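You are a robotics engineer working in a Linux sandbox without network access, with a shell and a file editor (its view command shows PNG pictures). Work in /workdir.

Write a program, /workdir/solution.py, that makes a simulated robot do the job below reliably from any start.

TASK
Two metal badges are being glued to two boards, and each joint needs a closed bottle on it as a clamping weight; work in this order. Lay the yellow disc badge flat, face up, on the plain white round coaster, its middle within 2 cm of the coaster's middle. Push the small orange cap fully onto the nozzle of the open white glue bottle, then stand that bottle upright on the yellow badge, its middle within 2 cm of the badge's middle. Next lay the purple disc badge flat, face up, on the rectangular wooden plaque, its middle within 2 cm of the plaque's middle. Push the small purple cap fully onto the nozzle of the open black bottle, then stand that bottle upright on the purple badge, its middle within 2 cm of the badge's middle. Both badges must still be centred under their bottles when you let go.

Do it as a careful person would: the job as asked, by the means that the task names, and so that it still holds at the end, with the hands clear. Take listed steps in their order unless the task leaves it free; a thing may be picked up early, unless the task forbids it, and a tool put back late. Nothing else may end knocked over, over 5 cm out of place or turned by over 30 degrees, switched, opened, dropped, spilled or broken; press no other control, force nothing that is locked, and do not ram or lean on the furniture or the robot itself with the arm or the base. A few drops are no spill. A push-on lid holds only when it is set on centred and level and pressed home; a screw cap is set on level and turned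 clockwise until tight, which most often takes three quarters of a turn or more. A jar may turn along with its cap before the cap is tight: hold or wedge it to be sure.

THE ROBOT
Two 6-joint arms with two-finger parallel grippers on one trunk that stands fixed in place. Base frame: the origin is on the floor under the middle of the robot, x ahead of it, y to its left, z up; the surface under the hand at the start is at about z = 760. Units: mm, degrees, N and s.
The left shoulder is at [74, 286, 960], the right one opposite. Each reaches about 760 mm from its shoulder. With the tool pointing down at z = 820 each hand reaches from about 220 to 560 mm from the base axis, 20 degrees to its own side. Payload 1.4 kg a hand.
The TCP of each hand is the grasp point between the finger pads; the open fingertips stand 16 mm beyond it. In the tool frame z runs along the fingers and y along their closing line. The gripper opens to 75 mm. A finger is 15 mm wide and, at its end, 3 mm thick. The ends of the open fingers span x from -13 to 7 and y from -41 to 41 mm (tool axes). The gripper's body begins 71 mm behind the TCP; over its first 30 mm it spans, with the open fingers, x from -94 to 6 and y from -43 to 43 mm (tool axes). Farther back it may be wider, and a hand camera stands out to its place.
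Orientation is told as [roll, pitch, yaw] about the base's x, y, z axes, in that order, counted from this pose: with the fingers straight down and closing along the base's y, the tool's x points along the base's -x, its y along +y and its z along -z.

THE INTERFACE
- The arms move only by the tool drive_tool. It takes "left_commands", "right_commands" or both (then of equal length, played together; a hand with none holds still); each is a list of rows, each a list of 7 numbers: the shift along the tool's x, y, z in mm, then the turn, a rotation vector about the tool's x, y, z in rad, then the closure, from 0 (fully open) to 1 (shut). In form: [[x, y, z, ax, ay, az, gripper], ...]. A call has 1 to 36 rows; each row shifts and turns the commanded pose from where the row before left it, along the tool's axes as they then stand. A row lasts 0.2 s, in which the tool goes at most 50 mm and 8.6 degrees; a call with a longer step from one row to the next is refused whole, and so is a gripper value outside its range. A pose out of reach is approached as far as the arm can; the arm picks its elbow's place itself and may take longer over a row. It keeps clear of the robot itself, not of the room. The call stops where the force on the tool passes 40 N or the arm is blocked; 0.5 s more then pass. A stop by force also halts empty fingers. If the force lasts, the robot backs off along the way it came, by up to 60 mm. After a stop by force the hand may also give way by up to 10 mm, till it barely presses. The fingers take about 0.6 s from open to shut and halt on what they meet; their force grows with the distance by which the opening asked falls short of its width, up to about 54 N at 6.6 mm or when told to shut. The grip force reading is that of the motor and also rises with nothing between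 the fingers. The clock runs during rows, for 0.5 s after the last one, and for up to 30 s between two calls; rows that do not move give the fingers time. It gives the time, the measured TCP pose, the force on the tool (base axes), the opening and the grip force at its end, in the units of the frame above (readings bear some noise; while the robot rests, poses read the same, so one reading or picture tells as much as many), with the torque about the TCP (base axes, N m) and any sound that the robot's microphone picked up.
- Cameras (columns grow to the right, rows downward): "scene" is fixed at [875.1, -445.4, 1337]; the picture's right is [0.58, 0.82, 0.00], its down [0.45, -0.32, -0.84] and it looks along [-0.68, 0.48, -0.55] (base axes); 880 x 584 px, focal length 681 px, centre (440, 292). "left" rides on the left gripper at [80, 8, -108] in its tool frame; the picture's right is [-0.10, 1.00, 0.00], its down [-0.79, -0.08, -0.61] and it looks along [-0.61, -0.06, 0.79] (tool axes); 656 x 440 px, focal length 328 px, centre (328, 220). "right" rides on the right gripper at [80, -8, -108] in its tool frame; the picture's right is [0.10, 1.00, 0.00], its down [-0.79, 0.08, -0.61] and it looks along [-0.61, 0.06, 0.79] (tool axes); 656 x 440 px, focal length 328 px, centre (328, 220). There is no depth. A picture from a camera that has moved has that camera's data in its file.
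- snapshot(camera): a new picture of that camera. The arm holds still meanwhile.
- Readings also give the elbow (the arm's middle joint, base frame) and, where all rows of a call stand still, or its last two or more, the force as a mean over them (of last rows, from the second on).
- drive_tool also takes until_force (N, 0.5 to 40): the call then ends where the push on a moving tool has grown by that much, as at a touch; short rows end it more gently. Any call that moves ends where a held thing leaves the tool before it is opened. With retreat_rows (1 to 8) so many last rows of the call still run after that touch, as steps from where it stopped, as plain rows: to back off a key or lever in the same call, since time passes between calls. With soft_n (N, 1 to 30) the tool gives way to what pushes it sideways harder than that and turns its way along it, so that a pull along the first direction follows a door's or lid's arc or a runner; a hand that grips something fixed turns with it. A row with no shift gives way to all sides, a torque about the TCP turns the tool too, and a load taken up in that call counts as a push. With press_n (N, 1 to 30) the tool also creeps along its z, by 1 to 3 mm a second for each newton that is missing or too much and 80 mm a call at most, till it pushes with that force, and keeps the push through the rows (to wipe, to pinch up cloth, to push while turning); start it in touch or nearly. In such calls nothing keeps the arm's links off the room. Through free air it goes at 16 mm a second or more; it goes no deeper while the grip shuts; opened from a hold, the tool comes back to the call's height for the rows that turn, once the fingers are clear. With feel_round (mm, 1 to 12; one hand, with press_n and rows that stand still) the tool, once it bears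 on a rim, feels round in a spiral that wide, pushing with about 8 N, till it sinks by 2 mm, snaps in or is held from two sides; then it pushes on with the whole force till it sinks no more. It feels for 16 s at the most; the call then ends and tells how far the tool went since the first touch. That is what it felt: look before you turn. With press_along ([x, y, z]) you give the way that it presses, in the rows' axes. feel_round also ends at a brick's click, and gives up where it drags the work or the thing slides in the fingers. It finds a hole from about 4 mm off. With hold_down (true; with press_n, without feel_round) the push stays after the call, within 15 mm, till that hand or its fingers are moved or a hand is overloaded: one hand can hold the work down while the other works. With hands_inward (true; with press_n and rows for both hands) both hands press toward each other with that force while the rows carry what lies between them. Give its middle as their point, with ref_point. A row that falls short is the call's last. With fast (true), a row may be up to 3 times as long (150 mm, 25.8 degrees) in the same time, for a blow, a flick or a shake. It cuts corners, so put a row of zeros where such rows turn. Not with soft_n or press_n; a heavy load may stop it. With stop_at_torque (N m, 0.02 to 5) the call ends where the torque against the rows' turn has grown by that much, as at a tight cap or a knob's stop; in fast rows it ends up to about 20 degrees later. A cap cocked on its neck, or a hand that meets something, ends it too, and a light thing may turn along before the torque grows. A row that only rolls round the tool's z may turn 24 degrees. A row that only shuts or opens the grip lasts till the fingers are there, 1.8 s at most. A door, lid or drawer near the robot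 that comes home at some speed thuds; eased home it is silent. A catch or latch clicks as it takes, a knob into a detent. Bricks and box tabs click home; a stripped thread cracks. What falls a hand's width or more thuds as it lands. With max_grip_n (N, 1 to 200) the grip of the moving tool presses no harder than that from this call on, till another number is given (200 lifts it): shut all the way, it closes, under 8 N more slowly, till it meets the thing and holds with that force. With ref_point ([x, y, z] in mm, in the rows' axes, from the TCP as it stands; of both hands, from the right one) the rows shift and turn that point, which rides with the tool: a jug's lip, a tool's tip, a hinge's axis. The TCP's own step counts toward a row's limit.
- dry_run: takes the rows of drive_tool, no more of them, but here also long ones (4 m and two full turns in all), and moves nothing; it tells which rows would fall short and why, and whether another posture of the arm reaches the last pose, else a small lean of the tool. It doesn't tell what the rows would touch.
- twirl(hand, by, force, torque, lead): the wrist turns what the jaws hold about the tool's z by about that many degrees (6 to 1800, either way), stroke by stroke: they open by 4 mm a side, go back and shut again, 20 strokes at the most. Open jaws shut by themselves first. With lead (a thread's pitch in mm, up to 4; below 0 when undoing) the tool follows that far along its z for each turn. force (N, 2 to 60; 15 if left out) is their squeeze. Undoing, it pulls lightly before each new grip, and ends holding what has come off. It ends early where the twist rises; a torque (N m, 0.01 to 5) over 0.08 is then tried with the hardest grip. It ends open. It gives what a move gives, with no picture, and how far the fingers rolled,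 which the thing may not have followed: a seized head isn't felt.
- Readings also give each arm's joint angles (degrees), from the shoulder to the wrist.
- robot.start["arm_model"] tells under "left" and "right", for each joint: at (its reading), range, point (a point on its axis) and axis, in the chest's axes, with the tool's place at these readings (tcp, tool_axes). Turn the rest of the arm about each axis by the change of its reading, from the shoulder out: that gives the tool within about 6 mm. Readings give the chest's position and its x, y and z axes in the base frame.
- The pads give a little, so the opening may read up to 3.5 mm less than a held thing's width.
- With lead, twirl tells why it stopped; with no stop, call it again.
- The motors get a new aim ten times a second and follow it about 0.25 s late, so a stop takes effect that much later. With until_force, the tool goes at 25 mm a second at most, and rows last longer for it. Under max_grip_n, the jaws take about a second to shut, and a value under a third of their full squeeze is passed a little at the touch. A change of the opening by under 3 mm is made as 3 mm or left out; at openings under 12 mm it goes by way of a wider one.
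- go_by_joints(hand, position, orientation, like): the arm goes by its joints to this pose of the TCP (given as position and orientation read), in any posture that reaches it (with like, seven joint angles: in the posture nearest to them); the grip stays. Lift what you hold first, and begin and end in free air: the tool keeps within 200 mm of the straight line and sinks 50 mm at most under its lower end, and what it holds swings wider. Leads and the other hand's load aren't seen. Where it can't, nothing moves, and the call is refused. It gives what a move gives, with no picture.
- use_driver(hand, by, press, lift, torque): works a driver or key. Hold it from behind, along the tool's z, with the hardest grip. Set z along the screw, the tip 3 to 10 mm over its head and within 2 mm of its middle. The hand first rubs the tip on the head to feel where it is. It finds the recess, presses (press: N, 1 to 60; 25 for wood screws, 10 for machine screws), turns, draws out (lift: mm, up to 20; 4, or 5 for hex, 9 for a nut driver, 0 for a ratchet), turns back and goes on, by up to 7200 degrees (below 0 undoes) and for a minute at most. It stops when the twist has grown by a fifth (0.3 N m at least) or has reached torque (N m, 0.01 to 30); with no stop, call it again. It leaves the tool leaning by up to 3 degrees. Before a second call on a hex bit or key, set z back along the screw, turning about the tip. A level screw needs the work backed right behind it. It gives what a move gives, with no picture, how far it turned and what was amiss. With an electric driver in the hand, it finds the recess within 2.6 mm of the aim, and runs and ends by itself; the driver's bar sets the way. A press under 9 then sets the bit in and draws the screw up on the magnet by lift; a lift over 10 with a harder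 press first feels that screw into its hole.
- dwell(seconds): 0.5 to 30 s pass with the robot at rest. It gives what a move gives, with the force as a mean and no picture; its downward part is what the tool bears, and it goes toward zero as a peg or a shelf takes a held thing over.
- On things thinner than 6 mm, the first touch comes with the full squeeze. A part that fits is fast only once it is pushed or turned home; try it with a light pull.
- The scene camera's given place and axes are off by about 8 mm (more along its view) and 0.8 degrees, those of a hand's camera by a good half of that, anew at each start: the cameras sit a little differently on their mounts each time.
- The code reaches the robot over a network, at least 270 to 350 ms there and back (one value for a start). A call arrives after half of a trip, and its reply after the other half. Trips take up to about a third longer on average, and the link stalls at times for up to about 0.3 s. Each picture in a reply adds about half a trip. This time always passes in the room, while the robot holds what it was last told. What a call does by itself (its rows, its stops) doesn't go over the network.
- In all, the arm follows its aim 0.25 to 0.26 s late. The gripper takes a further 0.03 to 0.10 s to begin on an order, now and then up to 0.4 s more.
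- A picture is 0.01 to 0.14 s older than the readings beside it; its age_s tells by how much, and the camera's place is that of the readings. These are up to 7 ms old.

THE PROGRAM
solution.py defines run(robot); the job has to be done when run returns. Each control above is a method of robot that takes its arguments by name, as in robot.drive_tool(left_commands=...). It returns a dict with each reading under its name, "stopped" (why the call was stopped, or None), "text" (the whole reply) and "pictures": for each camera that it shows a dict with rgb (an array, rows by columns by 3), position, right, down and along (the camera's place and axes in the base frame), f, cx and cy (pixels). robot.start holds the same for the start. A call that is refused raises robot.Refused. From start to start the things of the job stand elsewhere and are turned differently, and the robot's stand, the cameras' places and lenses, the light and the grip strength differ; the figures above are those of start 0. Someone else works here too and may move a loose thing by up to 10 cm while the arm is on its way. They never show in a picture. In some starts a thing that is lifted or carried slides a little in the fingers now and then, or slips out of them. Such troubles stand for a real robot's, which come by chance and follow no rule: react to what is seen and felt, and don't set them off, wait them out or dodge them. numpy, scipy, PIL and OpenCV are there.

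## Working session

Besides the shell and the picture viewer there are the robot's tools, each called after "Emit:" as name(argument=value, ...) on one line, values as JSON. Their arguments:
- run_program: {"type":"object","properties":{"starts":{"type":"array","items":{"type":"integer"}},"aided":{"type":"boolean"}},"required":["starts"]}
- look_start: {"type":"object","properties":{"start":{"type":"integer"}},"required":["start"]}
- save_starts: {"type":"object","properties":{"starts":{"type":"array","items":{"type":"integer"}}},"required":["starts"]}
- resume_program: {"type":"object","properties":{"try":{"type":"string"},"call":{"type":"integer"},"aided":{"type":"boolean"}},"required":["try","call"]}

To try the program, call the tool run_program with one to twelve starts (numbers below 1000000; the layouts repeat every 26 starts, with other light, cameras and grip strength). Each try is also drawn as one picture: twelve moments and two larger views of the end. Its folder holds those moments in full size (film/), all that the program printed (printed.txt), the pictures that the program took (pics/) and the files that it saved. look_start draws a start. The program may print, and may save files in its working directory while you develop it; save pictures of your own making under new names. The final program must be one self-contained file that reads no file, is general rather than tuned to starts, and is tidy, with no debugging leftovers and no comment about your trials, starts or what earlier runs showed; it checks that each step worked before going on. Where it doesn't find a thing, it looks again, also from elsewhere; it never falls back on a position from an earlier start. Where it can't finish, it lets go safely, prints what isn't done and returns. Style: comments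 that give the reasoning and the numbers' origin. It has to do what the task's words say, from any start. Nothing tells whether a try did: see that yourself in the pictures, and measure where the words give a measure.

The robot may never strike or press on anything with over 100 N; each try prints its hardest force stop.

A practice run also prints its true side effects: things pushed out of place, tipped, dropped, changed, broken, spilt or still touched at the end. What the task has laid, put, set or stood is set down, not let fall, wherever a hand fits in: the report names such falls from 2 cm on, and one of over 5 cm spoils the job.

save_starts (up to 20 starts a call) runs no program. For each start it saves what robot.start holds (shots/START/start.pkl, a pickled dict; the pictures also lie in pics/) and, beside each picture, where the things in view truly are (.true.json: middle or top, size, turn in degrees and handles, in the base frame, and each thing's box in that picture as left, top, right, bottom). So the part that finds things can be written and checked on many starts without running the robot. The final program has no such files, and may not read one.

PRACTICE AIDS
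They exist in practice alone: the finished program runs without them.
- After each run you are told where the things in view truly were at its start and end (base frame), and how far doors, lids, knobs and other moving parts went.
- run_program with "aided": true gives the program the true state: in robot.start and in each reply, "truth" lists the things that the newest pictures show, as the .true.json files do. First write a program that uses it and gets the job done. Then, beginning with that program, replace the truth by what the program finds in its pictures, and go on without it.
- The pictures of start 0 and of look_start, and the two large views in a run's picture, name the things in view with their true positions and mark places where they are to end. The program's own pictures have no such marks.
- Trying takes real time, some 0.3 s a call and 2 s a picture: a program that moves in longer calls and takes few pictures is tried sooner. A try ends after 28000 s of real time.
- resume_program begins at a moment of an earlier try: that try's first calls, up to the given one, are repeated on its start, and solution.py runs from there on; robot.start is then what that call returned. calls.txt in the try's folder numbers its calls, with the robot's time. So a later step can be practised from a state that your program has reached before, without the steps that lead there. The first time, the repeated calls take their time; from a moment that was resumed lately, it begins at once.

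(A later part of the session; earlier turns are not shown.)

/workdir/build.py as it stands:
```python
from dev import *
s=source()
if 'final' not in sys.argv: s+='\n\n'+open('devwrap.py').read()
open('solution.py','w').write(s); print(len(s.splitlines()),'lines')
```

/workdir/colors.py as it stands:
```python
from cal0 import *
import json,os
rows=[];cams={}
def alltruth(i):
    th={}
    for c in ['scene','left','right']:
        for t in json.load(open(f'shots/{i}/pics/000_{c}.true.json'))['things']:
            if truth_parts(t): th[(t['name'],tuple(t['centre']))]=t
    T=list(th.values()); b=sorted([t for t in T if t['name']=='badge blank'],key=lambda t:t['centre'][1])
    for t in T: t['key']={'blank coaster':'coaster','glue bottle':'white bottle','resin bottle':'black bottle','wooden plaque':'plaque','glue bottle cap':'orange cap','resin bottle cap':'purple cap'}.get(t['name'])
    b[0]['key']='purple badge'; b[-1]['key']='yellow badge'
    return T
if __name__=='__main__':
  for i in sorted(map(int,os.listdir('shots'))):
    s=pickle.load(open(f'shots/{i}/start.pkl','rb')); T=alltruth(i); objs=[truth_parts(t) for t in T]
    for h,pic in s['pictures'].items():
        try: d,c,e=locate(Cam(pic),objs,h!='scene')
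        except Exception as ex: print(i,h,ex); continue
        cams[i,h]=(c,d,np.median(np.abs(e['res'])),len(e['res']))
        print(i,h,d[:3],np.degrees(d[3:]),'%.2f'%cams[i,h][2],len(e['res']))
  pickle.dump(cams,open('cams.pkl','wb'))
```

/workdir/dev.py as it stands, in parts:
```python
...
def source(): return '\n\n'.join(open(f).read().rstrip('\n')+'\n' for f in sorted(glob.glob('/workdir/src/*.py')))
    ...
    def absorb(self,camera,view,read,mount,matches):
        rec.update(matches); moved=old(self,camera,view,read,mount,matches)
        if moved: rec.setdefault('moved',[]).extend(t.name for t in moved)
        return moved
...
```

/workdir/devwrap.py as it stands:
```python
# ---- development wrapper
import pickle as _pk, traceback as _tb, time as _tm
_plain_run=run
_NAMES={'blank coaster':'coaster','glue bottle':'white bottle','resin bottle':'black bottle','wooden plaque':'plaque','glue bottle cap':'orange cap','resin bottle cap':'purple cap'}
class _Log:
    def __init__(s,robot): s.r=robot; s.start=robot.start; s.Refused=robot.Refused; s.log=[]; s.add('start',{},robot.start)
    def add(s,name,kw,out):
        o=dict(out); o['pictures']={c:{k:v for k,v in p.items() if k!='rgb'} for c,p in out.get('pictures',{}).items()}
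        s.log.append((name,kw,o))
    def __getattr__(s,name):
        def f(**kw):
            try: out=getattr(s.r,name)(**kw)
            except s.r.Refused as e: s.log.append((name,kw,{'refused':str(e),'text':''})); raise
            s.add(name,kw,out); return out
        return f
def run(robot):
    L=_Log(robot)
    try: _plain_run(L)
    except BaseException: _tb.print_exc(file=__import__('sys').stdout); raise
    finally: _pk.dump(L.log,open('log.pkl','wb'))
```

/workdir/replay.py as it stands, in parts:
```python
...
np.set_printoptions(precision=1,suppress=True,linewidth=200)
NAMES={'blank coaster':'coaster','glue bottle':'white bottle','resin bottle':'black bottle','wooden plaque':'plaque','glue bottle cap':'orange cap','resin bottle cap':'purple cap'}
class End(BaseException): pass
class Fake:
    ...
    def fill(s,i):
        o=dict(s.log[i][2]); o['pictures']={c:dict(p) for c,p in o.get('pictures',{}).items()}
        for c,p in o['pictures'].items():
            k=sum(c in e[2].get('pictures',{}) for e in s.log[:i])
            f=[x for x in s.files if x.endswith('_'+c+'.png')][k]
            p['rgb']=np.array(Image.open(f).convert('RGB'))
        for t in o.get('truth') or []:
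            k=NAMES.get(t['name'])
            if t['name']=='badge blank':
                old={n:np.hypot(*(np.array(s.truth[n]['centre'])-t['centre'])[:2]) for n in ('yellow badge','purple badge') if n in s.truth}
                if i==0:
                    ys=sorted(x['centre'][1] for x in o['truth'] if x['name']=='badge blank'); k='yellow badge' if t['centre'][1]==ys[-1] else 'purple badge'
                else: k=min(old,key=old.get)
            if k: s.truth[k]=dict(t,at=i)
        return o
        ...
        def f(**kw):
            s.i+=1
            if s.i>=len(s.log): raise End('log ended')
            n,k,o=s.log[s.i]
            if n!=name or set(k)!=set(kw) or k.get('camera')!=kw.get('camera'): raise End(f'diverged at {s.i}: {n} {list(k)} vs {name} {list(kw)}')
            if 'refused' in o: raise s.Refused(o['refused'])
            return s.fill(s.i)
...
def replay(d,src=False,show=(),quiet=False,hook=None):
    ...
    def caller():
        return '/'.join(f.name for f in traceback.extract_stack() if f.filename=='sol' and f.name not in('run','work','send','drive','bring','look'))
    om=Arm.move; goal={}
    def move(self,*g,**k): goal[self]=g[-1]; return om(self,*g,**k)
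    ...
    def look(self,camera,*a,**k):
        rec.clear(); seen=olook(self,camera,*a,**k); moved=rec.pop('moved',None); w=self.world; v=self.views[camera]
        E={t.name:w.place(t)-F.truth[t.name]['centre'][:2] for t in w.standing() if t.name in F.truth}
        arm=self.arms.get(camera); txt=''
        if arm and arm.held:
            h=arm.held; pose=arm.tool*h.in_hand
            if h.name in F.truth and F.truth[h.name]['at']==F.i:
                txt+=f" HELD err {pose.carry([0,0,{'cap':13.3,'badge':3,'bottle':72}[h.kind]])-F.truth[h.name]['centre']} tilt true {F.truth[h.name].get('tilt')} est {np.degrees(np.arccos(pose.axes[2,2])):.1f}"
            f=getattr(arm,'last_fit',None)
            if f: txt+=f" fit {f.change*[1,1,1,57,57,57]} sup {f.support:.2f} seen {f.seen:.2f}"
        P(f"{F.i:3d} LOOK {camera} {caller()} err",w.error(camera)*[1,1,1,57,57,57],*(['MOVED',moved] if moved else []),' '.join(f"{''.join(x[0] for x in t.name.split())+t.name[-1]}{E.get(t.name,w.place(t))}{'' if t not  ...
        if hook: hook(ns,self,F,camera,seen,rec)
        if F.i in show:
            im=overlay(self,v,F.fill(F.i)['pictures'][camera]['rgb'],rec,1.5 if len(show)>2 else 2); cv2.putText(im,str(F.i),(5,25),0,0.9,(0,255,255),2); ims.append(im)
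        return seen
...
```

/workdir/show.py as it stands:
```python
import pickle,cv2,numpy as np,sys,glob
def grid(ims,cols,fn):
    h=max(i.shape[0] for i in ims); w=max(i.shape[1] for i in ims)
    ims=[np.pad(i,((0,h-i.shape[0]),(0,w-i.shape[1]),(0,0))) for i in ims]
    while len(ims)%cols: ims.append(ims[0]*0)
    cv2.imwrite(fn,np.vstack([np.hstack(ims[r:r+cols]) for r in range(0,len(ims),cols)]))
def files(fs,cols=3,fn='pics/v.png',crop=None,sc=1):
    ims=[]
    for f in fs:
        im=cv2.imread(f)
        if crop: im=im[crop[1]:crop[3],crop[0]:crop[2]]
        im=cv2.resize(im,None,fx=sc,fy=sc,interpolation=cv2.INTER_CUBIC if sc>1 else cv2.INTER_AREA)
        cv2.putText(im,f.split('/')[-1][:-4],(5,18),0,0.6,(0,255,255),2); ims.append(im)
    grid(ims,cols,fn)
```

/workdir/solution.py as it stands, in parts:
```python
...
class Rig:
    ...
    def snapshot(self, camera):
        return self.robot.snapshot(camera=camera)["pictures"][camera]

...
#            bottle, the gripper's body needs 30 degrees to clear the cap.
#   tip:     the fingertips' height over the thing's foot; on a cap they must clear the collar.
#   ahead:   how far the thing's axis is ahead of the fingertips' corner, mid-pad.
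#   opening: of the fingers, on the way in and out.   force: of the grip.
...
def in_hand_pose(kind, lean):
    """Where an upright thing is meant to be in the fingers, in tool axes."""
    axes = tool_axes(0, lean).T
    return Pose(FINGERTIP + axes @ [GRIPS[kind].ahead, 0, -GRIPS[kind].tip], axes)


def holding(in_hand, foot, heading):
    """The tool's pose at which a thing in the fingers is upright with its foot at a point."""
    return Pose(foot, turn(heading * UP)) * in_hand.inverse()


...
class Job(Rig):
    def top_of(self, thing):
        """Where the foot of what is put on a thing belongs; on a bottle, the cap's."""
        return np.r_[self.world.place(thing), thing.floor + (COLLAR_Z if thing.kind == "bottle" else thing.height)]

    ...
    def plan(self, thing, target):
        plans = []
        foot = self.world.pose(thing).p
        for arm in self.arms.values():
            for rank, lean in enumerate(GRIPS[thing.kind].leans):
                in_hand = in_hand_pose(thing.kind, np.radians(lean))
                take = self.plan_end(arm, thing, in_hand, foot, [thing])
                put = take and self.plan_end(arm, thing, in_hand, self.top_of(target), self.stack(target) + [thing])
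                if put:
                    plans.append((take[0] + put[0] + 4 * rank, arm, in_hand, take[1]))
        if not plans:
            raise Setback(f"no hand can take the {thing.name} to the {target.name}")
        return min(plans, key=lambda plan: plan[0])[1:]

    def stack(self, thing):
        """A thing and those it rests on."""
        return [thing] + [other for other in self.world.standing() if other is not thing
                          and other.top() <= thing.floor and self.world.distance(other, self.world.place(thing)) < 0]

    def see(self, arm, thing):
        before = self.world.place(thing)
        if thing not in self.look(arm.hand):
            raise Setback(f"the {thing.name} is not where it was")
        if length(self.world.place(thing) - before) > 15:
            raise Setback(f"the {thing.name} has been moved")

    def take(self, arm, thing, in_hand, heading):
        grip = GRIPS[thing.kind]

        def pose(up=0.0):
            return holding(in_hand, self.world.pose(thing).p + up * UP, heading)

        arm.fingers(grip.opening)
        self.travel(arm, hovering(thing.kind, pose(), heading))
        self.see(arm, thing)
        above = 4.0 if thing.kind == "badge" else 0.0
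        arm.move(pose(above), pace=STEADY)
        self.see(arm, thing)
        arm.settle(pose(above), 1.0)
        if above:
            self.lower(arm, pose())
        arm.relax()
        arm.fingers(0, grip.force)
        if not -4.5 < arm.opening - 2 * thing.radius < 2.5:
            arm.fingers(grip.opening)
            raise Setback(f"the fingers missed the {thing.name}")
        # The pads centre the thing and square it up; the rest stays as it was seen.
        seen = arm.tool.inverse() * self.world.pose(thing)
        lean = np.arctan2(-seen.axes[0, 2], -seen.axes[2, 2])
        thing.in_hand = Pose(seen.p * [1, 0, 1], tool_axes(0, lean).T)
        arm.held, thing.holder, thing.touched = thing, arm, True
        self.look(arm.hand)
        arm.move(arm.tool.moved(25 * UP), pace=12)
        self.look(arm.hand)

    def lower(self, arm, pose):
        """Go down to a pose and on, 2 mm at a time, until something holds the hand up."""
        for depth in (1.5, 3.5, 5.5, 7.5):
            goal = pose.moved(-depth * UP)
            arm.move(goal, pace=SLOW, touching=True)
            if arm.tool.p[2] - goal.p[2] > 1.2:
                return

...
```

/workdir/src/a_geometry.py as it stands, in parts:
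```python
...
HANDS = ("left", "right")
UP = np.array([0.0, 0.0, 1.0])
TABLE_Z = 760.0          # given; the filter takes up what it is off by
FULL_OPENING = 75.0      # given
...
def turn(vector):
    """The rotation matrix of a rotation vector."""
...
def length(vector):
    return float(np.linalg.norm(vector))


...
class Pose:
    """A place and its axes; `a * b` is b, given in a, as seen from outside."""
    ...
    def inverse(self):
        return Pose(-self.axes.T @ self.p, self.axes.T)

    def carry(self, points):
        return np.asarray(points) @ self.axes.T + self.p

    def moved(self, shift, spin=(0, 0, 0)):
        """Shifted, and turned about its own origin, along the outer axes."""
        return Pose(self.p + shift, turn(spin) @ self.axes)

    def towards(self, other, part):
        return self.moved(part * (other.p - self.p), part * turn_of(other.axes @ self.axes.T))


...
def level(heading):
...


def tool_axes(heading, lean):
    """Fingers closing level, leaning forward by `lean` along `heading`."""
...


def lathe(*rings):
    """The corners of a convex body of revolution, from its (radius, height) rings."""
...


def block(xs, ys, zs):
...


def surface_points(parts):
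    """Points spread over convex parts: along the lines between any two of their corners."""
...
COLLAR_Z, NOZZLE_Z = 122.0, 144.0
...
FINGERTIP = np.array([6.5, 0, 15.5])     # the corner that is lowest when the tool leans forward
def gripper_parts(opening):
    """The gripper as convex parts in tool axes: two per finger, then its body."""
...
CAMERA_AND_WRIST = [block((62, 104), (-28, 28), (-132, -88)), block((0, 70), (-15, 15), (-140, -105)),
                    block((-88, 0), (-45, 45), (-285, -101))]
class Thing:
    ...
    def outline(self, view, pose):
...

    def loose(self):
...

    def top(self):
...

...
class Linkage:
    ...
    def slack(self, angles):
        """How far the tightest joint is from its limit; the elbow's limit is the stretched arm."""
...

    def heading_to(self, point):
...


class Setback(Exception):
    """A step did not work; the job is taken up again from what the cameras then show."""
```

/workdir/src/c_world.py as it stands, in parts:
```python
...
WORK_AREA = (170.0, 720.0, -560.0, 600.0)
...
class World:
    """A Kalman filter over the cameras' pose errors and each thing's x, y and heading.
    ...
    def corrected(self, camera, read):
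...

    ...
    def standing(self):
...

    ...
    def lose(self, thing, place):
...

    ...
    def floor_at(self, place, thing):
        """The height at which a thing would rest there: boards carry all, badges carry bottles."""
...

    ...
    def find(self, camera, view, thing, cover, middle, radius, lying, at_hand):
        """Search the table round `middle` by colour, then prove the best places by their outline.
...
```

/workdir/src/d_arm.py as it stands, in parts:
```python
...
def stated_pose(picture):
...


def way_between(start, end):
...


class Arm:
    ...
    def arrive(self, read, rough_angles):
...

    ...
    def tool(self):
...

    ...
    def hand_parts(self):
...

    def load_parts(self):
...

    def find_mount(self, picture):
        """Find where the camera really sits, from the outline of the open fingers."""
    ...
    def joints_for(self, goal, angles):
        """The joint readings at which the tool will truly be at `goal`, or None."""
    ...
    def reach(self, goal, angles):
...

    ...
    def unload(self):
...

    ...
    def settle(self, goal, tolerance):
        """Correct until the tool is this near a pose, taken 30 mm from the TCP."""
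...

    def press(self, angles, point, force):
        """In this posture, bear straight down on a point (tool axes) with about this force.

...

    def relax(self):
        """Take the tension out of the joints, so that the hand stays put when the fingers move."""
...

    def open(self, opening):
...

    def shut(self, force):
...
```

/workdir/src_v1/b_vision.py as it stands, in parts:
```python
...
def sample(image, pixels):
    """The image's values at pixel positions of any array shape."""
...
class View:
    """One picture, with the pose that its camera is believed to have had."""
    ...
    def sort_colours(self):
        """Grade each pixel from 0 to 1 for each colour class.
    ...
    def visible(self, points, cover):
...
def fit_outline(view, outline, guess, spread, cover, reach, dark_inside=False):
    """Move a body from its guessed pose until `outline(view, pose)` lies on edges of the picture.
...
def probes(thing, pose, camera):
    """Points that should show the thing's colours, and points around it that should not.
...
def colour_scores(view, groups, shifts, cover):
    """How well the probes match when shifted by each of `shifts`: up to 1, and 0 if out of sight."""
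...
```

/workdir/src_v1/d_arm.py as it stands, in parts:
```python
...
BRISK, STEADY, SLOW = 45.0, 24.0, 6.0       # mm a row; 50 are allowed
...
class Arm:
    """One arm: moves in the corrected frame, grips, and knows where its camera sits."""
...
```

```bash
cd /workdir && cat > src/e_rig.py <<'E'
# ------------------------------------------------------- looking and planning

ROOM = 22.0              # kept between a travelling hand and anything else; moves err by up to 8 mm
MOVED_AT_MOST = 130.0    # someone may move a thing by 10 cm

# From where a hand looks round: distance from its shoulder's axis, heading towards its
# own side (degrees), height over the table and lean (degrees).  The first is where it rests.
OUTLOOKS = ((250, 25, 260, 15), (250, 50, 260, 15), (250, -10, 260, 15), (330, -35, 220, 0),
            (360, 0, 220, 0), (330, 35, 220, 0), (250, 0, 200, -10), (260, -45, 200, -10), (250, 45, 200, -10))


class Rig:
    """The robot with its two arms, and the world as its cameras have shown it."""

    def __init__(self, robot):
        self.robot, self.world = robot, World()
        self.things = self.world.things
        self.arms = {hand: Arm(robot, self.world, hand) for hand in HANDS}
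        self.views = {}

    def look(self, camera, picture=None):
        """Take a picture and learn all that it shows; gives the things that were found in it."""
        world, arm = self.world, self.arms.get(camera)
        picture = picture or self.robot.snapshot(camera=camera)["pictures"][camera]
        read, mount = stated_pose(picture), Pose()
        if arm:
            if not arm.mount_found and not arm.held:
                arm.find_mount(picture)
            read, mount = read * arm.stated_mount.inverse(), arm.mount
            arm.arrive(read, arm.angles)
        view = self.views[camera] = View(picture, mount)
        view.sort_colours()
        view.robot = view.cover(gripper_parts(arm.opening) if arm else [], 2)
        if arm and arm.held:
            self.watch_load(arm, view)
            view.robot = np.minimum(view.robot, view.cover(arm.load_parts(), 4))
        view.pose = world.corrected(camera, read) * mount
        others = [part for other in self.arms.values() if other is not arm for part in other.parts()]
        view.robot = np.minimum(view.robot, view.cover(others, 4))

        # Things are first sought where they are believed to be.  That corrects the
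        # camera's pose, so a second round finds more; the last seeks what is missing.
        seen = set()
        for seek in (self.seek_at_place, self.seek_at_place, self.seek_elsewhere):
            matches = {thing: seek(camera, view, thing) for thing in self.things.values()
                       if thing.loose() and thing not in seen}
            matches = {thing: match for thing, match in matches.items() if match}
            for thing, match in matches.items():
                if not thing.known:
                    world.put(thing, match.place, match.heading, match.lying)
            if matches:
                world.absorb(camera, view, read, mount, matches)
                seen |= set(matches)
            for thing in world.standing():
                thing.floor = world.floor_at(world.place(thing), thing)
        return seen

    def cover_for(self, view, thing):
        """What hides a thing: the robot, and all things but those that it could rest on."""
        parts = [self.world.pose(other).carry(part) for other in self.world.standing()
                 if other is not thing and other.top() > thing.floor + thing.height / 4 for part in other.parts()]
        return np.minimum(view.robot, view.cover(parts, 3))

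    def seek_at_place(self, camera, view, thing):
        world = self.world
        if not thing.known:
            return None
        spread, away = world.spread(world.slots[camera], 6), length(world.pose(thing).p - view.pose.p)
        doubt = length([*world.spread(thing.slot, 2), *spread[:3], *(spread[3:] * away)])
        return world.find(camera, view, thing, self.cover_for(view, thing), world.place(thing),
                          min(10 + 1.5 * doubt, 70), thing.lying, at_hand=True)

    def seek_elsewhere(self, camera, view, thing):
        """Search for a thing that is lost, or whose place is in plain sight and doesn't show it."""
        world, cover = self.world, self.cover_for(view, thing)

        def search(middle, radius):
            stances = (False, True) if thing.kind in ("cap", "bottle") and thing.touched else (False,)
            matches = [world.find(camera, view, thing, cover, middle, radius, lying, at_hand=False) for lying in stances]
            return max(filter(None, matches), key=lambda match: match.merit, default=None)

        if thing.known:
            place, groups = world.place(thing), probes(thing, world.pose(thing), view.pose.p)
            inner = np.vstack([points for _, points, inside in groups if inside])
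            in_sight = view.visible(inner, cover)[1].mean()
            if in_sight < 0.6:
                return None
            still_there = colour_scores(view, groups, block((-4, 0, 4), (-4, 0, 4), (0,)), cover).max()
            match = search(place, MOVED_AT_MOST)
            if match and match.merit > 0.45 and match.colour > still_there + 0.1:
                world.lose(thing, place)
                return match
            if in_sight < 0.8 or still_there > 0.25:
                return None
            world.lose(thing, place)
        match = thing.last_seen is not None and search(thing.last_seen, MOVED_AT_MOST)
        return match or search(np.reshape(WORK_AREA, (2, 2)).mean(1), 650)

    def watch_load(self, arm, view):
        """Follow a held thing as it slides or swings between the pads.  The view is in tool axes here."""
        thing = arm.held
        points, normals = thing.outline(view, thing.gripped)
        changes = block(np.arange(-12, 13, 2), np.radians(np.arange(-24, 25, 4)), np.arange(-12, 13, 2))
        spins = np.array([turn([0, angle, 0]) for angle in changes[:, 1]])
        pixels, seen = view.visible(points @ spins.transpose(0, 2, 1) + (changes * [1, 0, 1])[:, None], view.robot)
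        colour = view.classes["label" if thing.kind == "bottle" else thing.colour]
        contrast = sample(colour, pixels - 3 * normals) - sample(colour, pixels + 3 * normals)
        scores = (contrast * seen).sum(1) / np.maximum(seen.sum(1), 0.25 * len(points))
        best = (scores - 0.3 * np.linalg.norm(changes / [12, 0.4, 12], axis=1)).argmax()
        if scores[best] > scores[len(scores) // 2] + 0.2:
            thing.gripped = Pose(changes[best] * [1, 0, 1], spins[best]) * thing.gripped
        fit = fit_outline(view, thing.outline, thing.gripped, np.array([2, 0.5, 2, 0.01, 0.06, 0.01]), view.robot, 4.0)
        if fit and fit.support > 0.7:
            thing.in_hand = fit.pose
        arm.last_fit = fit, scores[len(scores) // 2], scores[best], changes[best]

    def gaps(self, tool, points, things):
        """How far points that ride with the tool keep from each thing; below 0 inside it."""
        points, gaps = tool.carry(points), []
        for thing in things:
            beside, above = self.world.distance(thing, points), points[:, 2] - thing.top()
            gaps.append((np.hypot(np.maximum(beside, 0), np.maximum(above, 0))
                         + np.minimum(np.maximum(beside, above), 0)).min())
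        return np.array(gaps)

    def rate(self, arm, poses, points, spared):
        """What speaks against working at these poses, in mm of missing room; None if it can't be done."""
        others = [thing for thing in self.world.standing() if thing not in spared]
        room = min(self.gaps(pose, points, others).min(initial=100) for pose in poses)
        if room < 5:
            return None
        angles = arm.linkage.rest
        for pose in poses:
            angles = arm.joints_for(pose, angles)
            # The elbow reads 0 when the arm is stretched, and there it follows poorly.
            if angles is None or arm.linkage.slack(angles) < np.radians(5) or angles[2] < np.radians(22):
                return None
        return max(0, ROOM - room) + 20 * max(0, np.radians(45) - angles[2])

    def best_heading(self, arm, spot, poses_for, points, spared):
        """(cost, heading) of the best way for an arm to face a spot, or None."""
        best = None
        for swing in np.radians([0, 12, -12, 24, -24, 36, -36, 50, -50, 65, -65, 80, -80]):
            if best and best[0] < 10 * abs(swing):
                break
            heading = arm.linkage.heading_to(spot) + swing
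            cost = self.rate(arm, poses_for(heading), points, spared)
            if cost is not None and (best is None or cost + 10 * abs(swing) < best[0]):
                best = (cost + 10 * abs(swing), heading)
        return best

    def travel(self, arm, goal):
        """Go to a pose on the lowest route that keeps clear of everything: straight, or up, over and down."""
        start, points, things = arm.tool, surface_points(arm.hand_parts()), self.world.standing()
        # What is close at either end may stay that close, but only on the way up or down.
        need = np.minimum(ROOM, np.minimum(self.gaps(start, points, things), self.gaps(goal, points, things))) - 3

        def clear(first, last, need):
            return all((self.gaps(first.towards(last, part), points, things) >= need).all()
                       for part in np.linspace(0, 1, 3 + int(way_between(first, last) / 15)))

        pace = STEADY if arm.held else BRISK
        if clear(start, goal, np.maximum(need, 8)):
            return arm.move(goal, pace=pace)
        for z in np.arange(max(start.p[2], goal.p[2]), TABLE_Z + 330, 15):
            up, over = (pose.moved((z - pose.p[2]) * UP) for pose in (start, goal))
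            if clear(up, over, np.maximum(need, 8)) and clear(start, up, need) and clear(over, goal, need):
                corners = [pose for pose, end in ((up, start), (over, goal)) if z > end.p[2] + 1]
                return arm.move(*corners, goal, pace=pace)
        raise Setback(f"the {arm.hand} hand has no free way")

    def go_to_outlook(self, arm, outlook):
        distance, heading, height, lean = outlook
        heading = np.radians(heading if arm.hand == "left" else -heading)
        spot = arm.linkage.points[0] * [1, 1, 0] + distance * level(heading) + (TABLE_Z + height) * UP
        if length(arm.tool.p - spot) > 30:
            self.travel(arm, Pose(spot, tool_axes(heading, np.radians(lean))))

    def park(self, arm):
        """Take a hand up and out to its own side, where it hides little and is out of the way."""
        self.go_to_outlook(arm, OUTLOOKS[0])

    def look_round(self, wanted, enough=None):
        """Look from more and more places until all wanted things have been seen; gives those that weren't."""
        missing = set(wanted)
        for arm in self.arms.values():
            self.park(arm)
        missing -= self.look("scene")
        for rounds in (OUTLOOKS[:1], OUTLOOKS[1:]):
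            for arm in self.arms.values():
                for outlook in rounds:
                    if missing:
                        self.go_to_outlook(arm, outlook)
                        missing -= self.look(arm.hand)
                self.park(arm)
        return missing
E
cat > src/f_job.py <<'E'
# -------------------------------------------------------------------- the job

# How each kind of thing is taken.
#   leans:   of the tool, in degrees, the best first.  A badge needs the flat of the fingertips;
#            a cap is pushed most safely with the wrist right above it (10 degrees); over a
#            bottle, the gripper's body needs 30 degrees to clear the cap.
#   tip:     the fingertips' height over the thing's foot; on a cap they must clear the collar.
#   ahead:   how far the thing's axis is ahead of the fingertips' corner, mid-pad.
#   opening: of the fingers, on the way in and out.   force: of the grip.
#   hover:   how far back and up the hand takes its close look.
GRIPS = {
    "badge": SimpleNamespace(leans=(15, 22, 30, 38), tip=0.0, ahead=3.5, opening=70, force=20, hover=(10, 45)),
    "cap": SimpleNamespace(leans=(13, 17, 22, 28, 35), tip=7.0, ahead=4.5, opening=45, force=40, hover=(10, 50)),
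    "bottle": SimpleNamespace(leans=(30, 38, 46), tip=70.0, ahead=6.0, opening=75, force=25, hover=(65, 25)),
}
# badge, board, cap, bottle, in the task's order
JOINTS = (("yellow badge", "coaster", "orange cap", "white bottle"),
          ("purple badge", "plaque", "purple cap", "black bottle"))
CENTRED = 12.0                          # the task allows 20 mm; the rest is left for the error of measuring
PUSHES = (8, 12, 15, 18, 22, 26, 30, 34)    # N; push fits take 6 to 30, and the arm stops at 40
BOTH_HANDS_REACH = np.array([340.0, 0.0])
MOST_STEPS = 30                         # the job itself has six


def in_hand_pose(kind, lean):
    """Where an upright thing is meant to be in the fingers, in tool axes."""
    axes = tool_axes(0, lean).T
    return Pose(FINGERTIP + axes @ [GRIPS[kind].ahead, 0, -GRIPS[kind].tip], axes)


def holding(in_hand, foot, heading):
    """The tool's pose at which a thing in the fingers is upright with its foot at a point."""
    return Pose(foot, turn(heading * UP)) * in_hand.inverse()


def hovering(kind, pose):
    back, up = GRIPS[kind].hover
    return pose.moved(up * UP - back * np.cross(pose.axes[:, 1], UP))


class Lost(Exception):
    """A thing that is needed is nowhere to be seen."""


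class Job(Rig):

    # ---- planning

    def top_of(self, thing):
        """Where the foot of what is put on a thing belongs; on a bottle, the cap's."""
        return np.r_[self.world.place(thing), thing.floor + (COLLAR_Z if thing.kind == "bottle" else thing.height)]

    def stack(self, thing):
        """A thing and those it rests on."""
        return [thing] + [other for other in self.world.standing() if other is not thing
                          and other.top() <= thing.floor and self.world.distance(other, self.world.place(thing)) < 0]

    def plan_end(self, arm, thing, in_hand, foot, spared):
        """(cost, heading) for taking a thing at a point or putting it there, or None."""
        points = surface_points(gripper_parts(GRIPS[thing.kind].opening) + CAMERA_AND_WRIST)

        def poses(heading):
            pose = holding(in_hand, foot, heading)
            return [hovering(thing.kind, pose), pose]

        return self.best_heading(arm, foot, poses, points, spared + [thing])

    def plan(self, thing, foot, spared):
        """(arm, grip, heading) for taking a thing so that it can be put at a point, or None."""
        plans = []
        for arm in self.arms.values():
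            for rank, lean in enumerate(GRIPS[thing.kind].leans):
                if plans and 4 * rank > min(plan[0] for plan in plans):
                    break
                in_hand = in_hand_pose(thing.kind, np.radians(lean))
                take = self.plan_end(arm, thing, in_hand, self.world.pose(thing).p, self.stack(thing))
                put = take and self.plan_end(arm, thing, in_hand, foot, spared)
                if put:
                    plans.append((take[0] + put[0] + 4 * rank, arm, in_hand, take[1]))
        return min(plans, key=lambda plan: plan[0])[1:] if plans else None

    def free_spots(self, thing, near):
        """Points on bare table with room for a thing and the fingers, the nearest first."""
        offsets = block(np.arange(-160, 161, 40), np.arange(-160, 161, 40), (0,))
        disc = np.vstack([lathe((radius, 0))[::4] for radius in (10, thing.radius + 25)])
        for spot in np.r_[near, TABLE_Z] + offsets[np.linalg.norm(offsets, axis=1).argsort(kind="stable")]:
            if all(self.world.distance(other, spot) > thing.radius + 25
                   for other in self.world.standing() if other is not thing):
                for view in self.views.values():
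                    pixels, seen = view.visible(spot + disc, view.robot)
                    if seen.mean() > 0.7 and sample(view.classes["wood"], pixels[seen]).mean() > 0.85:
                        yield spot
                        break

    # ---- single actions

    def see(self, arm, thing):
        """Look closely at a thing that the hand is about to work on."""
        before = self.world.place(thing)
        self.world.doubt(thing.slot, [1.5, 1.5])      # so that this picture outweighs those from afar
        if thing not in self.look(arm.hand) and not (thing.known and thing in self.look(arm.hand)):
            self.world.lose(thing, before)
            thing.ruled_out.append(before)
            raise Setback(f"the {thing.name} is not where it was")
        if length(self.world.place(thing) - before) > 15:
            raise Setback(f"the {thing.name} has been moved")

    def take(self, arm, thing, in_hand, heading):
        grip = GRIPS[thing.kind]

        def pose(up=0.0):
            return holding(in_hand, self.world.pose(thing).p + up * UP, heading)

        for other in self.arms.values():
            if other is not arm:
                self.park(other)
        arm.open(grip.opening)
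        self.travel(arm, hovering(thing.kind, pose()))
        self.see(arm, thing)
        arm.settle(hovering(thing.kind, pose()), 6.0)
        thing.touched = True
        above = 4.0 if thing.kind == "badge" else 0.0
        arm.move(pose(above))
        self.see(arm, thing)
        arm.settle(pose(above), 1.8)
        if above:
            self.lower(arm, pose())
        arm.relax()
        arm.shut(grip.force)
        if not -4.5 < arm.opening - 2 * thing.radius < 2.5:
            raise Setback(f"the fingers missed the {thing.name}")
        # The pads centre the thing and square it up; the rest stays as it was seen.
        seen = arm.tool.inverse() * self.world.pose(thing)
        lean = np.arctan2(-seen.axes[0, 2], -seen.axes[2, 2])
        thing.gripped = thing.in_hand = Pose(seen.p * [1, 0, 1], tool_axes(0, lean).T)
        arm.held, thing.holder = thing, arm
        arm.move(arm.tool.moved(22 * UP), pace=12)
        self.look(arm.hand)

    def lower(self, arm, pose):
        """Go down to a pose and on, 2 mm at a time, until something holds the hand up."""
        for depth in (2, 4, 6, 8):
            arm.move(pose.moved(-depth * UP), pace=SLOW, touching=True)
            # In free air the hand rests within 2 mm of its aim.
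            if arm.tool.p[2] - pose.p[2] + depth > 2:
                return

    def set_down(self, arm, foot, spared, target=None):
        """Put what a hand holds on a thing or else at a point of the table, let go and draw back."""
        thing = arm.held
        way = self.plan_end(arm, thing, thing.in_hand, foot, spared)
        if way is None:
            return False

        def pose(up=0.0):
            return holding(thing.in_hand, (self.top_of(target) if target else foot) + up * UP, way[1])

        self.travel(arm, pose(22))
        self.see(arm, target) if target else self.look(arm.hand)
        arm.move(pose(8))
        self.look(arm.hand)
        arm.settle(pose(6), 2.5)
        self.lower(arm, pose())
        arm.relax()
        self.world.put(arm.unload(), (arm.tool * thing.in_hand).p[:2], spread=8)
        arm.open(GRIPS[thing.kind].opening)
        arm.move(hovering(thing.kind, arm.tool))
        self.look(arm.hand)
        return True

    def put_aside(self, arm, near=None):
        near = arm.tool.p[:2] if near is None else near
        if not any(self.set_down(arm, spot, []) for spot in self.free_spots(arm.held, near)):
            raise Setback(f"there is no free spot for the {arm.held.name}")

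    def push_on(self, arm, bottle):
        """Thread the held cap over the nozzle, then push harder and harder until it is heard to snap home."""
        cap = arm.held
        way = self.plan_end(arm, cap, cap.in_hand, self.top_of(bottle), [bottle])
        if way is None:
            return False

        def pose(up=0.0):
            return holding(cap.in_hand, self.top_of(bottle) + up * UP, way[1])

        tip = NOZZLE_Z - COLLAR_Z
        self.travel(arm, pose(tip + 22))
        self.see(arm, bottle)
        bottle.touched = True
        arm.move(pose(tip + 8))
        self.see(arm, bottle)
        arm.settle(pose(tip + 6), 1.5)      # the nozzle's tip has 3.5 mm of play in the cap's mouth
        for up in (tip - 3, tip - 9, 6, 0):
            arm.move(pose(up), pace=SLOW, touching=True)
            if arm.tool.p[2] - pose(up).p[2] > 5:
                arm.move(pose(tip + 15))
                raise Setback(f"the {cap.name} has caught on the nozzle")
        self.look(arm.hand)
        seat, snapped = arm.reach(pose(), arm.angles), False
        for force in PUSHES:
            arm.press(seat, cap.in_hand.p, force)
            if snapped:
                break
            snapped = "snap" in arm.heard       # one step more follows, to bed it on the collar
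        arm.press(seat, cap.in_hand.p, 0)
        if not snapped:
            arm.move(pose(tip + 15), pace=SLOW)
            raise Setback(f"the {cap.name} did not snap home")
        arm.relax()
        arm.unload()
        cap.bottle, bottle.cap = bottle, cap
        arm.open(GRIPS["cap"].opening)
        arm.move(hovering("cap", arm.tool))
        self.see(arm, bottle)
        return True

    def bring(self, thing, target):
        """Take a thing, unless it is in a hand already, and put it on its target."""
        print(f"Bringing the {thing.name} to the {target.name}.")
        if not thing.holder:
            plan = self.plan(thing, self.top_of(target), self.stack(target))
            if plan is None:
                return self.move_aside(thing, BOTH_HANDS_REACH)
            self.take(plan[0], thing, *plan[1:])
        arm = thing.holder
        self.look("scene")
        if not target.known:
            raise Setback(f"the {target.name} is not where it was")
        if thing.kind == "cap":
            done = self.push_on(arm, target)
        else:
            done = self.set_down(arm, self.top_of(target), self.stack(target), target)
        if not done:
            self.put_aside(arm, BOTH_HANDS_REACH)

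    def move_aside(self, thing, near):
        for spot, _ in zip(self.free_spots(thing, near), range(6)):
            plan = self.plan(thing, spot, [])
            if plan:
                self.take(plan[0], thing, *plan[1:])
                return self.put_aside(plan[0], spot[:2])
        raise Setback(f"no hand can take the {thing.name}")

    # ---- the order of work

    def rests_on(self, thing, base):
        return (thing.known and base.known and thing.loose() and not thing.lying
                and length(self.world.place(thing) - self.world.place(base)) < CENTRED)

    def undone(self):
        """The steps that are not done as things now stand, in order, as (thing, target)."""
        steps = []
        for names in JOINTS:
            badge, board, cap, bottle = (self.things[name] for name in names)
            steps += [(badge, board)] * (not self.rests_on(badge, board))
            steps += [(cap, bottle)] * (cap.bottle is None)
            steps += [(bottle, badge)] * (not self.rests_on(bottle, badge))
        return steps

    def step(self, thing, target):
        """Do one of the job's steps, or first what stands in its way."""
        lost = [other for other in self.things.values() if not other.known and other.loose()]
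        needed = [other for other in lost if other in (thing, target) or other.kind == "bottle"]
        for arm in self.arms.values():
            if arm.held and (needed or arm.held is not thing):
                return self.put_aside(arm)
        if needed:
            for other in self.look_round(needed):
                if not other.ruled_out:
                    raise Lost(other.name)
                other.ruled_out = []
            return None
        for other in self.world.standing():
            if other.lying and other in (thing, target):
                return self.stand_up(other)
            in_the_way = (set(self.stack(other)) - {other}) & {thing, target}
            if in_the_way and other is not thing:
                return self.move_aside(other, self.world.place(other))
        return self.bring(thing, target)

    def stand_up(self, thing):
        raise Lost(thing.name + " (lying)")

    def recover(self):
        """After a setback: open empty hands, get them clear of the work and look again."""
        for arm in self.arms.values():
            if arm.tool.p[2] < TABLE_Z + 220:
                if not arm.held:
                    arm.open(FULL_OPENING)
                    arm.move(arm.tool.moved(40 * UP))
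                self.look(arm.hand)

    def checked(self):
        """With the hands clear, see once more that the boards and the bottles are where they belong."""
        shown = [self.things[name] for names in JOINTS for name in names[1::2]]
        for thing in self.look_round(shown):
            self.world.lose(thing, self.world.place(thing))
        return not self.undone()

    def work(self):
        for camera in ("scene",) + HANDS:
            self.look(camera, self.robot.start["pictures"][camera])
        trouble = False
        for _ in range(MOST_STEPS):
            try:
                if trouble:
                    trouble = False
                    self.recover()
                    self.look("scene")
                if self.undone():
                    self.step(*self.undone()[0])
                elif self.checked():
                    return
            except Setback as why:
                print(f"Setback: {why}.")
                trouble = True

    def wind_down(self):
        """Set down what is still held, take the hands clear and say how the job stands."""
        for arm in self.arms.values():
            for action in (self.put_aside, self.put_aside, self.park, self.park):
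                try:
                    if bool(arm.held) == (action == self.put_aside):
                        action(arm)
                except Setback as why:
                    print(f"Setback: {why}.")
        for thing, target in self.undone():
            print(f"Not done: the {thing.name} is not on the {target.name}.")
        if not self.undone():
            print("Done: both badges are centred on their boards, each under its closed bottle.")


def run(robot):
    job = Job(robot)
    try:
        job.work()
    except Lost as name:
        print(f"The {name} is nowhere to be seen.")
    job.wind_down()
E
python3 - <<'E'
s=open('/workdir/replay.py').read()
s=s.replace("""            f=getattr(arm,'last_fit',None)
            if f: txt+=f" fit {f.change*[1,1,1,57,57,57]} sup {f.support:.2f} seen {f.seen:.2f}\"""","""            f,s0,s1,ch=getattr(arm,'last_fit',(None,0,0,0))
            if f: txt+=f" fit {(f.change*[1,1,1,57,57,57])[[0,4,2]]} sup {f.support:.2f} seen {f.seen:.2f} sc {s0:.2f} {s1:.2f} {ch*[1,57,1]}\"""")
s=s.replace("not in('run','work','send','drive','bring','look')","not in('run','work','send','drive','bring','look','step')")
open('/workdir/replay.py','w').write(s)
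E
cat > t_outlook.py <<'E'
from dev import *
ns={}; exec(compile(source(),'sol','exec'),ns)
class R: start=pickle.load(open('shots/4/start.pkl','rb'))
rig=ns['Rig'](R)
for arm in rig.arms.values():
    for d,h,z,l in ns['OUTLOOKS']:
        hh=np.radians(h if arm.hand=='left' else -h)
        spot=arm.linkage.points[0]*[1,1,0]+d*ns['level'](hh)+(760+z)*ns['UP']
        a=arm.joints_for(ns['Pose'](spot,ns['tool_axes'](hh,np.radians(l))),arm.angles)
        print(arm.hand,(d,h,z,l),spot.round(),None if a is None else (np.degrees(a).round(),np.degrees(arm.linkage.slack(a)).round()))
print(np.degrees(arm.linkage.limits).round())
E
python3 t_outlook.py; cat t_survey.py
```

```text
left (250, 25, 260, 15) [ 287.  406. 1020.] (array([-25.,  -8., 102.,  71.,  90.,   0.]), np.float64(17.0))
left (250, 50, 260, 15) [ 221.  492. 1020.] (array([-50.,  -8., 102.,  71.,  90.,   0.]), np.float64(17.0))
left (250, -10, 260, 15) [ 306.  257. 1020.] (array([ 10.,  -8., 102.,  71.,  90.,   0.]), np.float64(17.0))
left (330, -35, 220, 0) [330. 111. 980.] (array([35., 23., 77., 80., 90.,  0.]), np.float64(8.0))
left (360, 0, 220, 0) [420. 300. 980.] (array([-0., 30., 66., 84., 90.,  0.]), np.float64(4.0))
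left (330, 35, 220, 0) [330. 489. 980.] (array([-35.,  23.,  77.,  80.,  90.,   0.]), np.float64(8.0))
left (250, 0, 200, -10) [310. 300. 960.] (array([-0., 14., 96., 80., 90.,  0.]), np.float64(8.0))
left (260, -45, 200, -10) [244. 116. 960.] (array([45., 16., 93., 81., 90.,  0.]), np.float64(7.0))
left (250, 45, 200, -10) [237. 477. 960.] (array([-45.,  14.,  96.,  80.,  90.,   0.]), np.float64(8.0))
right (250, 25, 260, 15) [ 286. -405. 1020.] (array([-25.,  -8., 102.,  71.,  90.,   0.]), np.float64(17.0))
right (250, 50, 260, 15) [ 221. -491. 1020.] (array([-50.,  -8., 102.,  71.,  90.,   0.]), np.float64(17.0))
right (250, -10, 260, 15) [ 306. -256. 1020.] (array([ 10.,  -8., 102.,  71.,  90.,   0.]), np.float64(17.0))
right (330, -35, 220, 0) [ 330. -111.  980.] (array([35., 23., 77., 80., 90.,  0.]), np.float64(8.0))
right (360, 0, 220, 0) [ 420. -300.  980.] (array([ 0., 30., 66., 84., 90.,  0.]), np.float64(4.0))
right (330, 35, 220, 0) [ 330. -489.  980.] (array([-35.,  23.,  77.,  80.,  90.,   0.]), np.float64(8.0))
right (250, 0, 200, -10) [ 310. -300.  960.] (array([ 0., 14., 96., 80., 90.,  0.]), np.float64(8.0))
right (260, -45, 200, -10) [ 244. -116.  960.] (array([45., 16., 93., 81., 90.,  0.]), np.float64(7.0))
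right (250, 45, 200, -10) [ 237. -477.  960.] (array([-45.,  14.,  96.,  80.,  90.,   0.]), np.float64(8.0))
[[-148.  173.]
 [ -88.  118.]
 [   2.  175.]
 [ -88.   88.]
 [   2.  178.]
 [-118.  118.]]
from dev import *
exec(source())
from show import grid
from colors import alltruth
np.set_printoptions(precision=1,suppress=True,linewidth=190)
class Fake:
    def __init__(s,st): s.start=st
starts=list(map(int,sys.argv[1:])) or sorted(map(int,os.listdir('shots')))
for i in starts:
    s=pickle.load(open(f'shots/{i}/start.pkl','rb')); T={t['key']:np.array(t['centre'][:2]) for t in alltruth(i)}
    t0=time.time(); rig=Rig(Fake(s)); ok=[rig.arms[h].find_mount(s['pictures'][h]) for h in HANDS]
    n=[]
    for c in ('scene','left','right'): n.append(len(rig.look(c,s['pictures'][c])))
    E={k:rig.world.place(t)-T[k] for k,t in rig.things.items() if t.known and k in T}
    m=np.median(list(E.values()),0)
    print(i,ok,n,'off',m,'unknown',[k for k,t in rig.things.items() if not t.known],{k:(e-m).round(0).tolist() for k,e in E.items() if length(e-m)>3},'%.1fs'%(time.time()-t0))
```

```bash
cd /workdir && python3 - <<'E'
def sub(f,old,new,cnt=1):
    s=open(f).read(); assert old in s,(f,old); open(f,'w').write(s.replace(old,new,cnt))
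f='src/f_job.py'; s=open(f).read()
old=s[s.index('    def step(self'):s.index('    def stand_up')]
sub(f,old,'''    def step(self, thing, target):
        """Do one of the job's steps, or first what stands in its way."""
        # Both bottles have to be known at all times, or a hand might run into one.
        lost = [other for other in self.things.values()
                if other.loose() and not other.known and (other in (thing, target) or other.kind == "bottle")]
        on_top = [other for other in self.world.standing()
                  if other is not thing and {thing, target} & set(self.stack(other)[1:])]
        fallen = [other for other in (thing, target) if other.lying and other.loose()]
        for arm in self.arms.values():
            if arm.held and (lost or on_top or fallen or arm.held is not thing):
                return self.put_aside(arm)
        if lost:
            for other in self.look_round(lost):
                if not other.ruled_out:
                    raise Lost(other.name)
                other.ruled_out = []
        elif fallen or on_top:
            other = max(fallen + on_top, key=Thing.top)
            self.stand_up(other) if other.lying else self.move_aside(other, self.world.place(other))
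        else:
            self.bring(thing, target)

''')
sub('src/e_rig.py','(360, 0, 220, 0)','(360, 0, 220, 5)')
sub('src/e_rig.py','def look_round(self, wanted, enough=None):','def look_round(self, wanted):')
sub('t_survey.py',"ok=[rig.arms[h].find_mount(s['pictures'][h]) for h in HANDS]","pass")
sub('t_survey.py',"print(i,ok,n","print(i,all(a.mount_found for a in rig.arms.values()),n")
E
python3 t_survey.py 2>&1 | grep -v "unknown \[\] {}" ; python3 build.py
```

```text
30 True [8, 7, 7] off [1.4 1.8] unknown [] {'white bottle': [10.0, 9.0]} 0.7s
33 True [8, 7, 7] off [-5.6 -5.3] unknown [] {'black bottle': [3.0, 1.0]} 0.6s
38 True [7, 3, 4] off [4.1 4. ] unknown ['white bottle'] {} 0.6s
1439 lines
```

Emit:
run_program(starts=[1,38], aided=true)

```text
start 1: the program ran to its end; ended at 431 s after 318 calls; force stops 0; side effects: none; picture: runs/010_start1/film.png
truly, at the start (base frame, mm): badge blank middle [460.0, 170.0, 763.0], turned -90.0 degrees; blank coaster middle [550.0, 130.0, 762.0], turned -90.0 degrees; glue bottle middle [550.0, 250.0, 832.0], turned -90.0 degrees; badge blank middle [450.0, -120.0, 763.0], turned -90.0 degrees; wooden plaque middle [550.0, -70.0, 767.0], turned -90.0 degrees; resin bottle middle [550.0, -210.0, 832.0], turned -90.0 degrees; glue bottle cap middle [450.0, -10.0, 773.0], turned -90.0 degrees; resin bottle cap middle [450.0, 70.0, 773.0], turned -90.0 degrees; mailer box middle [550.0, 630.0, 790.0], turned -90.0 degrees; mailer lid middle [658.0, 630.0, 913.0], turned to 105.0 degrees (shut 0.0, open 115.0)
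truly, at the end (base frame, mm): badge blank middle [549.0, 131.0, 767.0], turned -79.0 degrees; blank coaster middle [551.0, 131.0, 762.0], turned -90.0 degrees; glue bottle middle [503.0, 212.0, 832.0], turned -94.0 degrees; badge blank middle [450.0, -120.0, 763.0], turned -90.0 degrees; wooden plaque middle [550.0, -70.0, 767.0], turned -90.0 degrees; resin bottle middle [550.0, -210.0, 832.0], turned -90.0 degrees; glue bottle cap middle [503.0, 212.0, 896.0], turned -62.0 degrees
truly, parts that move: mailer lid turns from 0 (shut) to 115 (open) degrees: 105 at the start, 105 to 105 on the way, 105 at the end; flamingo pencil pouch zip slider slides from 0 (shut) to 209 (open) mm: 0 at the start, 0 to 0 on the way, 0 at the end; flamingo pencil pouch flap turns from 0 (shut) to 40 (open) degrees: -0 at the start, -0 to -0 on the way, -0 at the end
Bringing the yellow badge to the coaster.
Bringing the orange cap to the white bottle.
Bringing the white bottle to the yellow badge.
Setback: the yellow badge is not where it was.
Bringing the white bottle to the yellow badge.
Setback: the yellow badge is not where it was.
Bringing the white bottle to the yellow badge.
Setback: the yellow badge is not where it was.
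Bringing the white bottle to the yellow badge.
Setback: the yellow badge is not where it was.
Bringing the white bottle to the yellow badge.
Setback: the yellow badge is not where it was.
Bringing the white bottle to the yellow badge.
Setback: the yellow badge is not where it was.
Bringing the white bottle to the yellow badge.
Setback: the yellow badge is not where it was.
Bringing the white bottle to the yellow badge.
Setback: the yellow badge is not where it was.
Bringing the white bottle to the yellow badge.
Setback: the yellow badge is not where it was.
Bringing the white bottle to the yellow badge.
Setback: the yellow badge is not where it was.
Not done: the white bottle is not on the yellow badge.
Not done: the purple badge is not on the plaque.
Not done: the purple cap is not on the black bottle.
Not done: the black bottle is not on the purple badge.

start 38: the program ran to its end; ended at 140 s after 136 calls; force stops 0; side effects: none; picture: runs/010_start38/film.png
truly, at the start (base frame, mm): badge blank middle [460.0, 70.0, 763.0], turned -90.0 degrees; blank coaster middle [550.0, 30.0, 762.0], turned -90.0 degrees; glue bottle middle [550.0, 150.0, 832.0], turned -90.0 degrees; badge blank middle [450.0, -220.0, 763.0], turned -90.0 degrees; wooden plaque middle [550.0, -170.0, 767.0], turned -90.0 degrees; resin bottle middle [550.0, -310.0, 832.0], turned -90.0 degrees; glue bottle cap middle [450.0, -110.0, 773.0], turned -90.0 degrees; resin bottle cap middle [450.0, -30.0, 773.0], turned -90.0 degrees; mailer box middle [550.0, 530.0, 790.0], turned -90.0 degrees; mailer lid middle [658.0, 530.0, 913.0], turned to 105.0 degrees (shut 0.0, open 115.0)
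truly, at the end (base frame, mm): badge blank middle [557.0, 41.0, 767.0], turned -78.0 degrees; blank coaster middle [554.0, 42.0, 762.0], turned -90.0 degrees; glue bottle middle [550.0, 150.0, 832.0], turned -90.0 degrees; badge blank middle [450.0, -220.0, 763.0], turned -90.0 degrees; wooden plaque middle [550.0, -170.0, 767.0], turned -90.0 degrees; resin bottle middle [550.0, -310.0, 832.0], turned -90.0 degrees; glue bottle cap middle [455.0, -109.0, 773.0], turned -90.0 degrees
truly, parts that move: mailer lid turns from 0 (shut) to 115 (open) degrees: 105 at the start, 105 to 105 on the way, 105 at the end; flamingo pencil pouch zip slider slides from 0 (shut) to 209 (open) mm: 0 at the start, 0 to 0 on the way, 0 at the end; flamingo pencil pouch flap turns from 0 (shut) to 40 (open) degrees: -0 at the start, -0 to -0 on the way, -0 at the end
t should go.
Bringing the orange cap to the white bottle.
Setback: the left hand cannot reach where it should go.
Bringing the orange cap to the white bottle.
Setback: the left hand cannot reach where it should go.
Bringing the orange cap to the white bottle.
Setback: the left hand cannot reach where it should go.
Bringing the orange cap to the white bottle.
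Setback: the left hand cannot reach where it should go.
Bringing the orange cap to the white bottle.
Setback: the left hand cannot reach where it should go.
Bringing the orange cap to the white bottle.
Setback: the left hand cannot reach where it should go.
Bringing the orange cap to the white bottle.
Setback: the left hand cannot reach where it should go.
Bringing the orange cap to the white bottle.
Setback: the left hand cannot reach where it should go.
Bringing the orange cap to the white bottle.
Setback: the left hand cannot reach where it should go.
Bringing the orange cap to the white bottle.
Setback: the left hand cannot reach where it should go.
Bringing the orange cap to the white bottle.
Setback: the left hand cannot reach where it should go.
Bringing the orange cap to the white bottle.
Setback: the left hand cannot reach where it should go.
Bringing the orange cap to the white bottle.
Setback: the left hand cannot reach where it should go.
Bringing the orange cap to the white bottle.
Setback: the left hand cannot reach where it should go.
Bringing the orange cap to the white bottle.
Setback: the left hand cannot reach where it should go.
Bringing the orange cap to the white bottle.
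Setback: the left hand cannot reach where it should go.
Bringing the orange cap to the white bottle.
Setback: the left hand cannot reach where it should go.
Bringing the orange cap to the white bottle.
Setback: the left hand cannot reach where it should go.
Bringing the orange cap to the white bottle.
Setback: the left hand cannot reach where it should go.
Bringing the orange cap to the white bottle.
Setback: the left hand cannot reach where it should go.
Bringing the orange cap to the white bottle.
Setback: the left hand cannot reach where it should go.
Bringing the orange cap to the white bottle.
Setback: the left hand cannot reach where it should go.
Not done: the orange cap is not on the white bottle.
Not done: the white bottle is not on the yellow badge.
Not done: the purple badge is not on the plaque.
Not done: the purple cap is not on the black bottle.
Not done: the black bottle is not on the purple badge.
```

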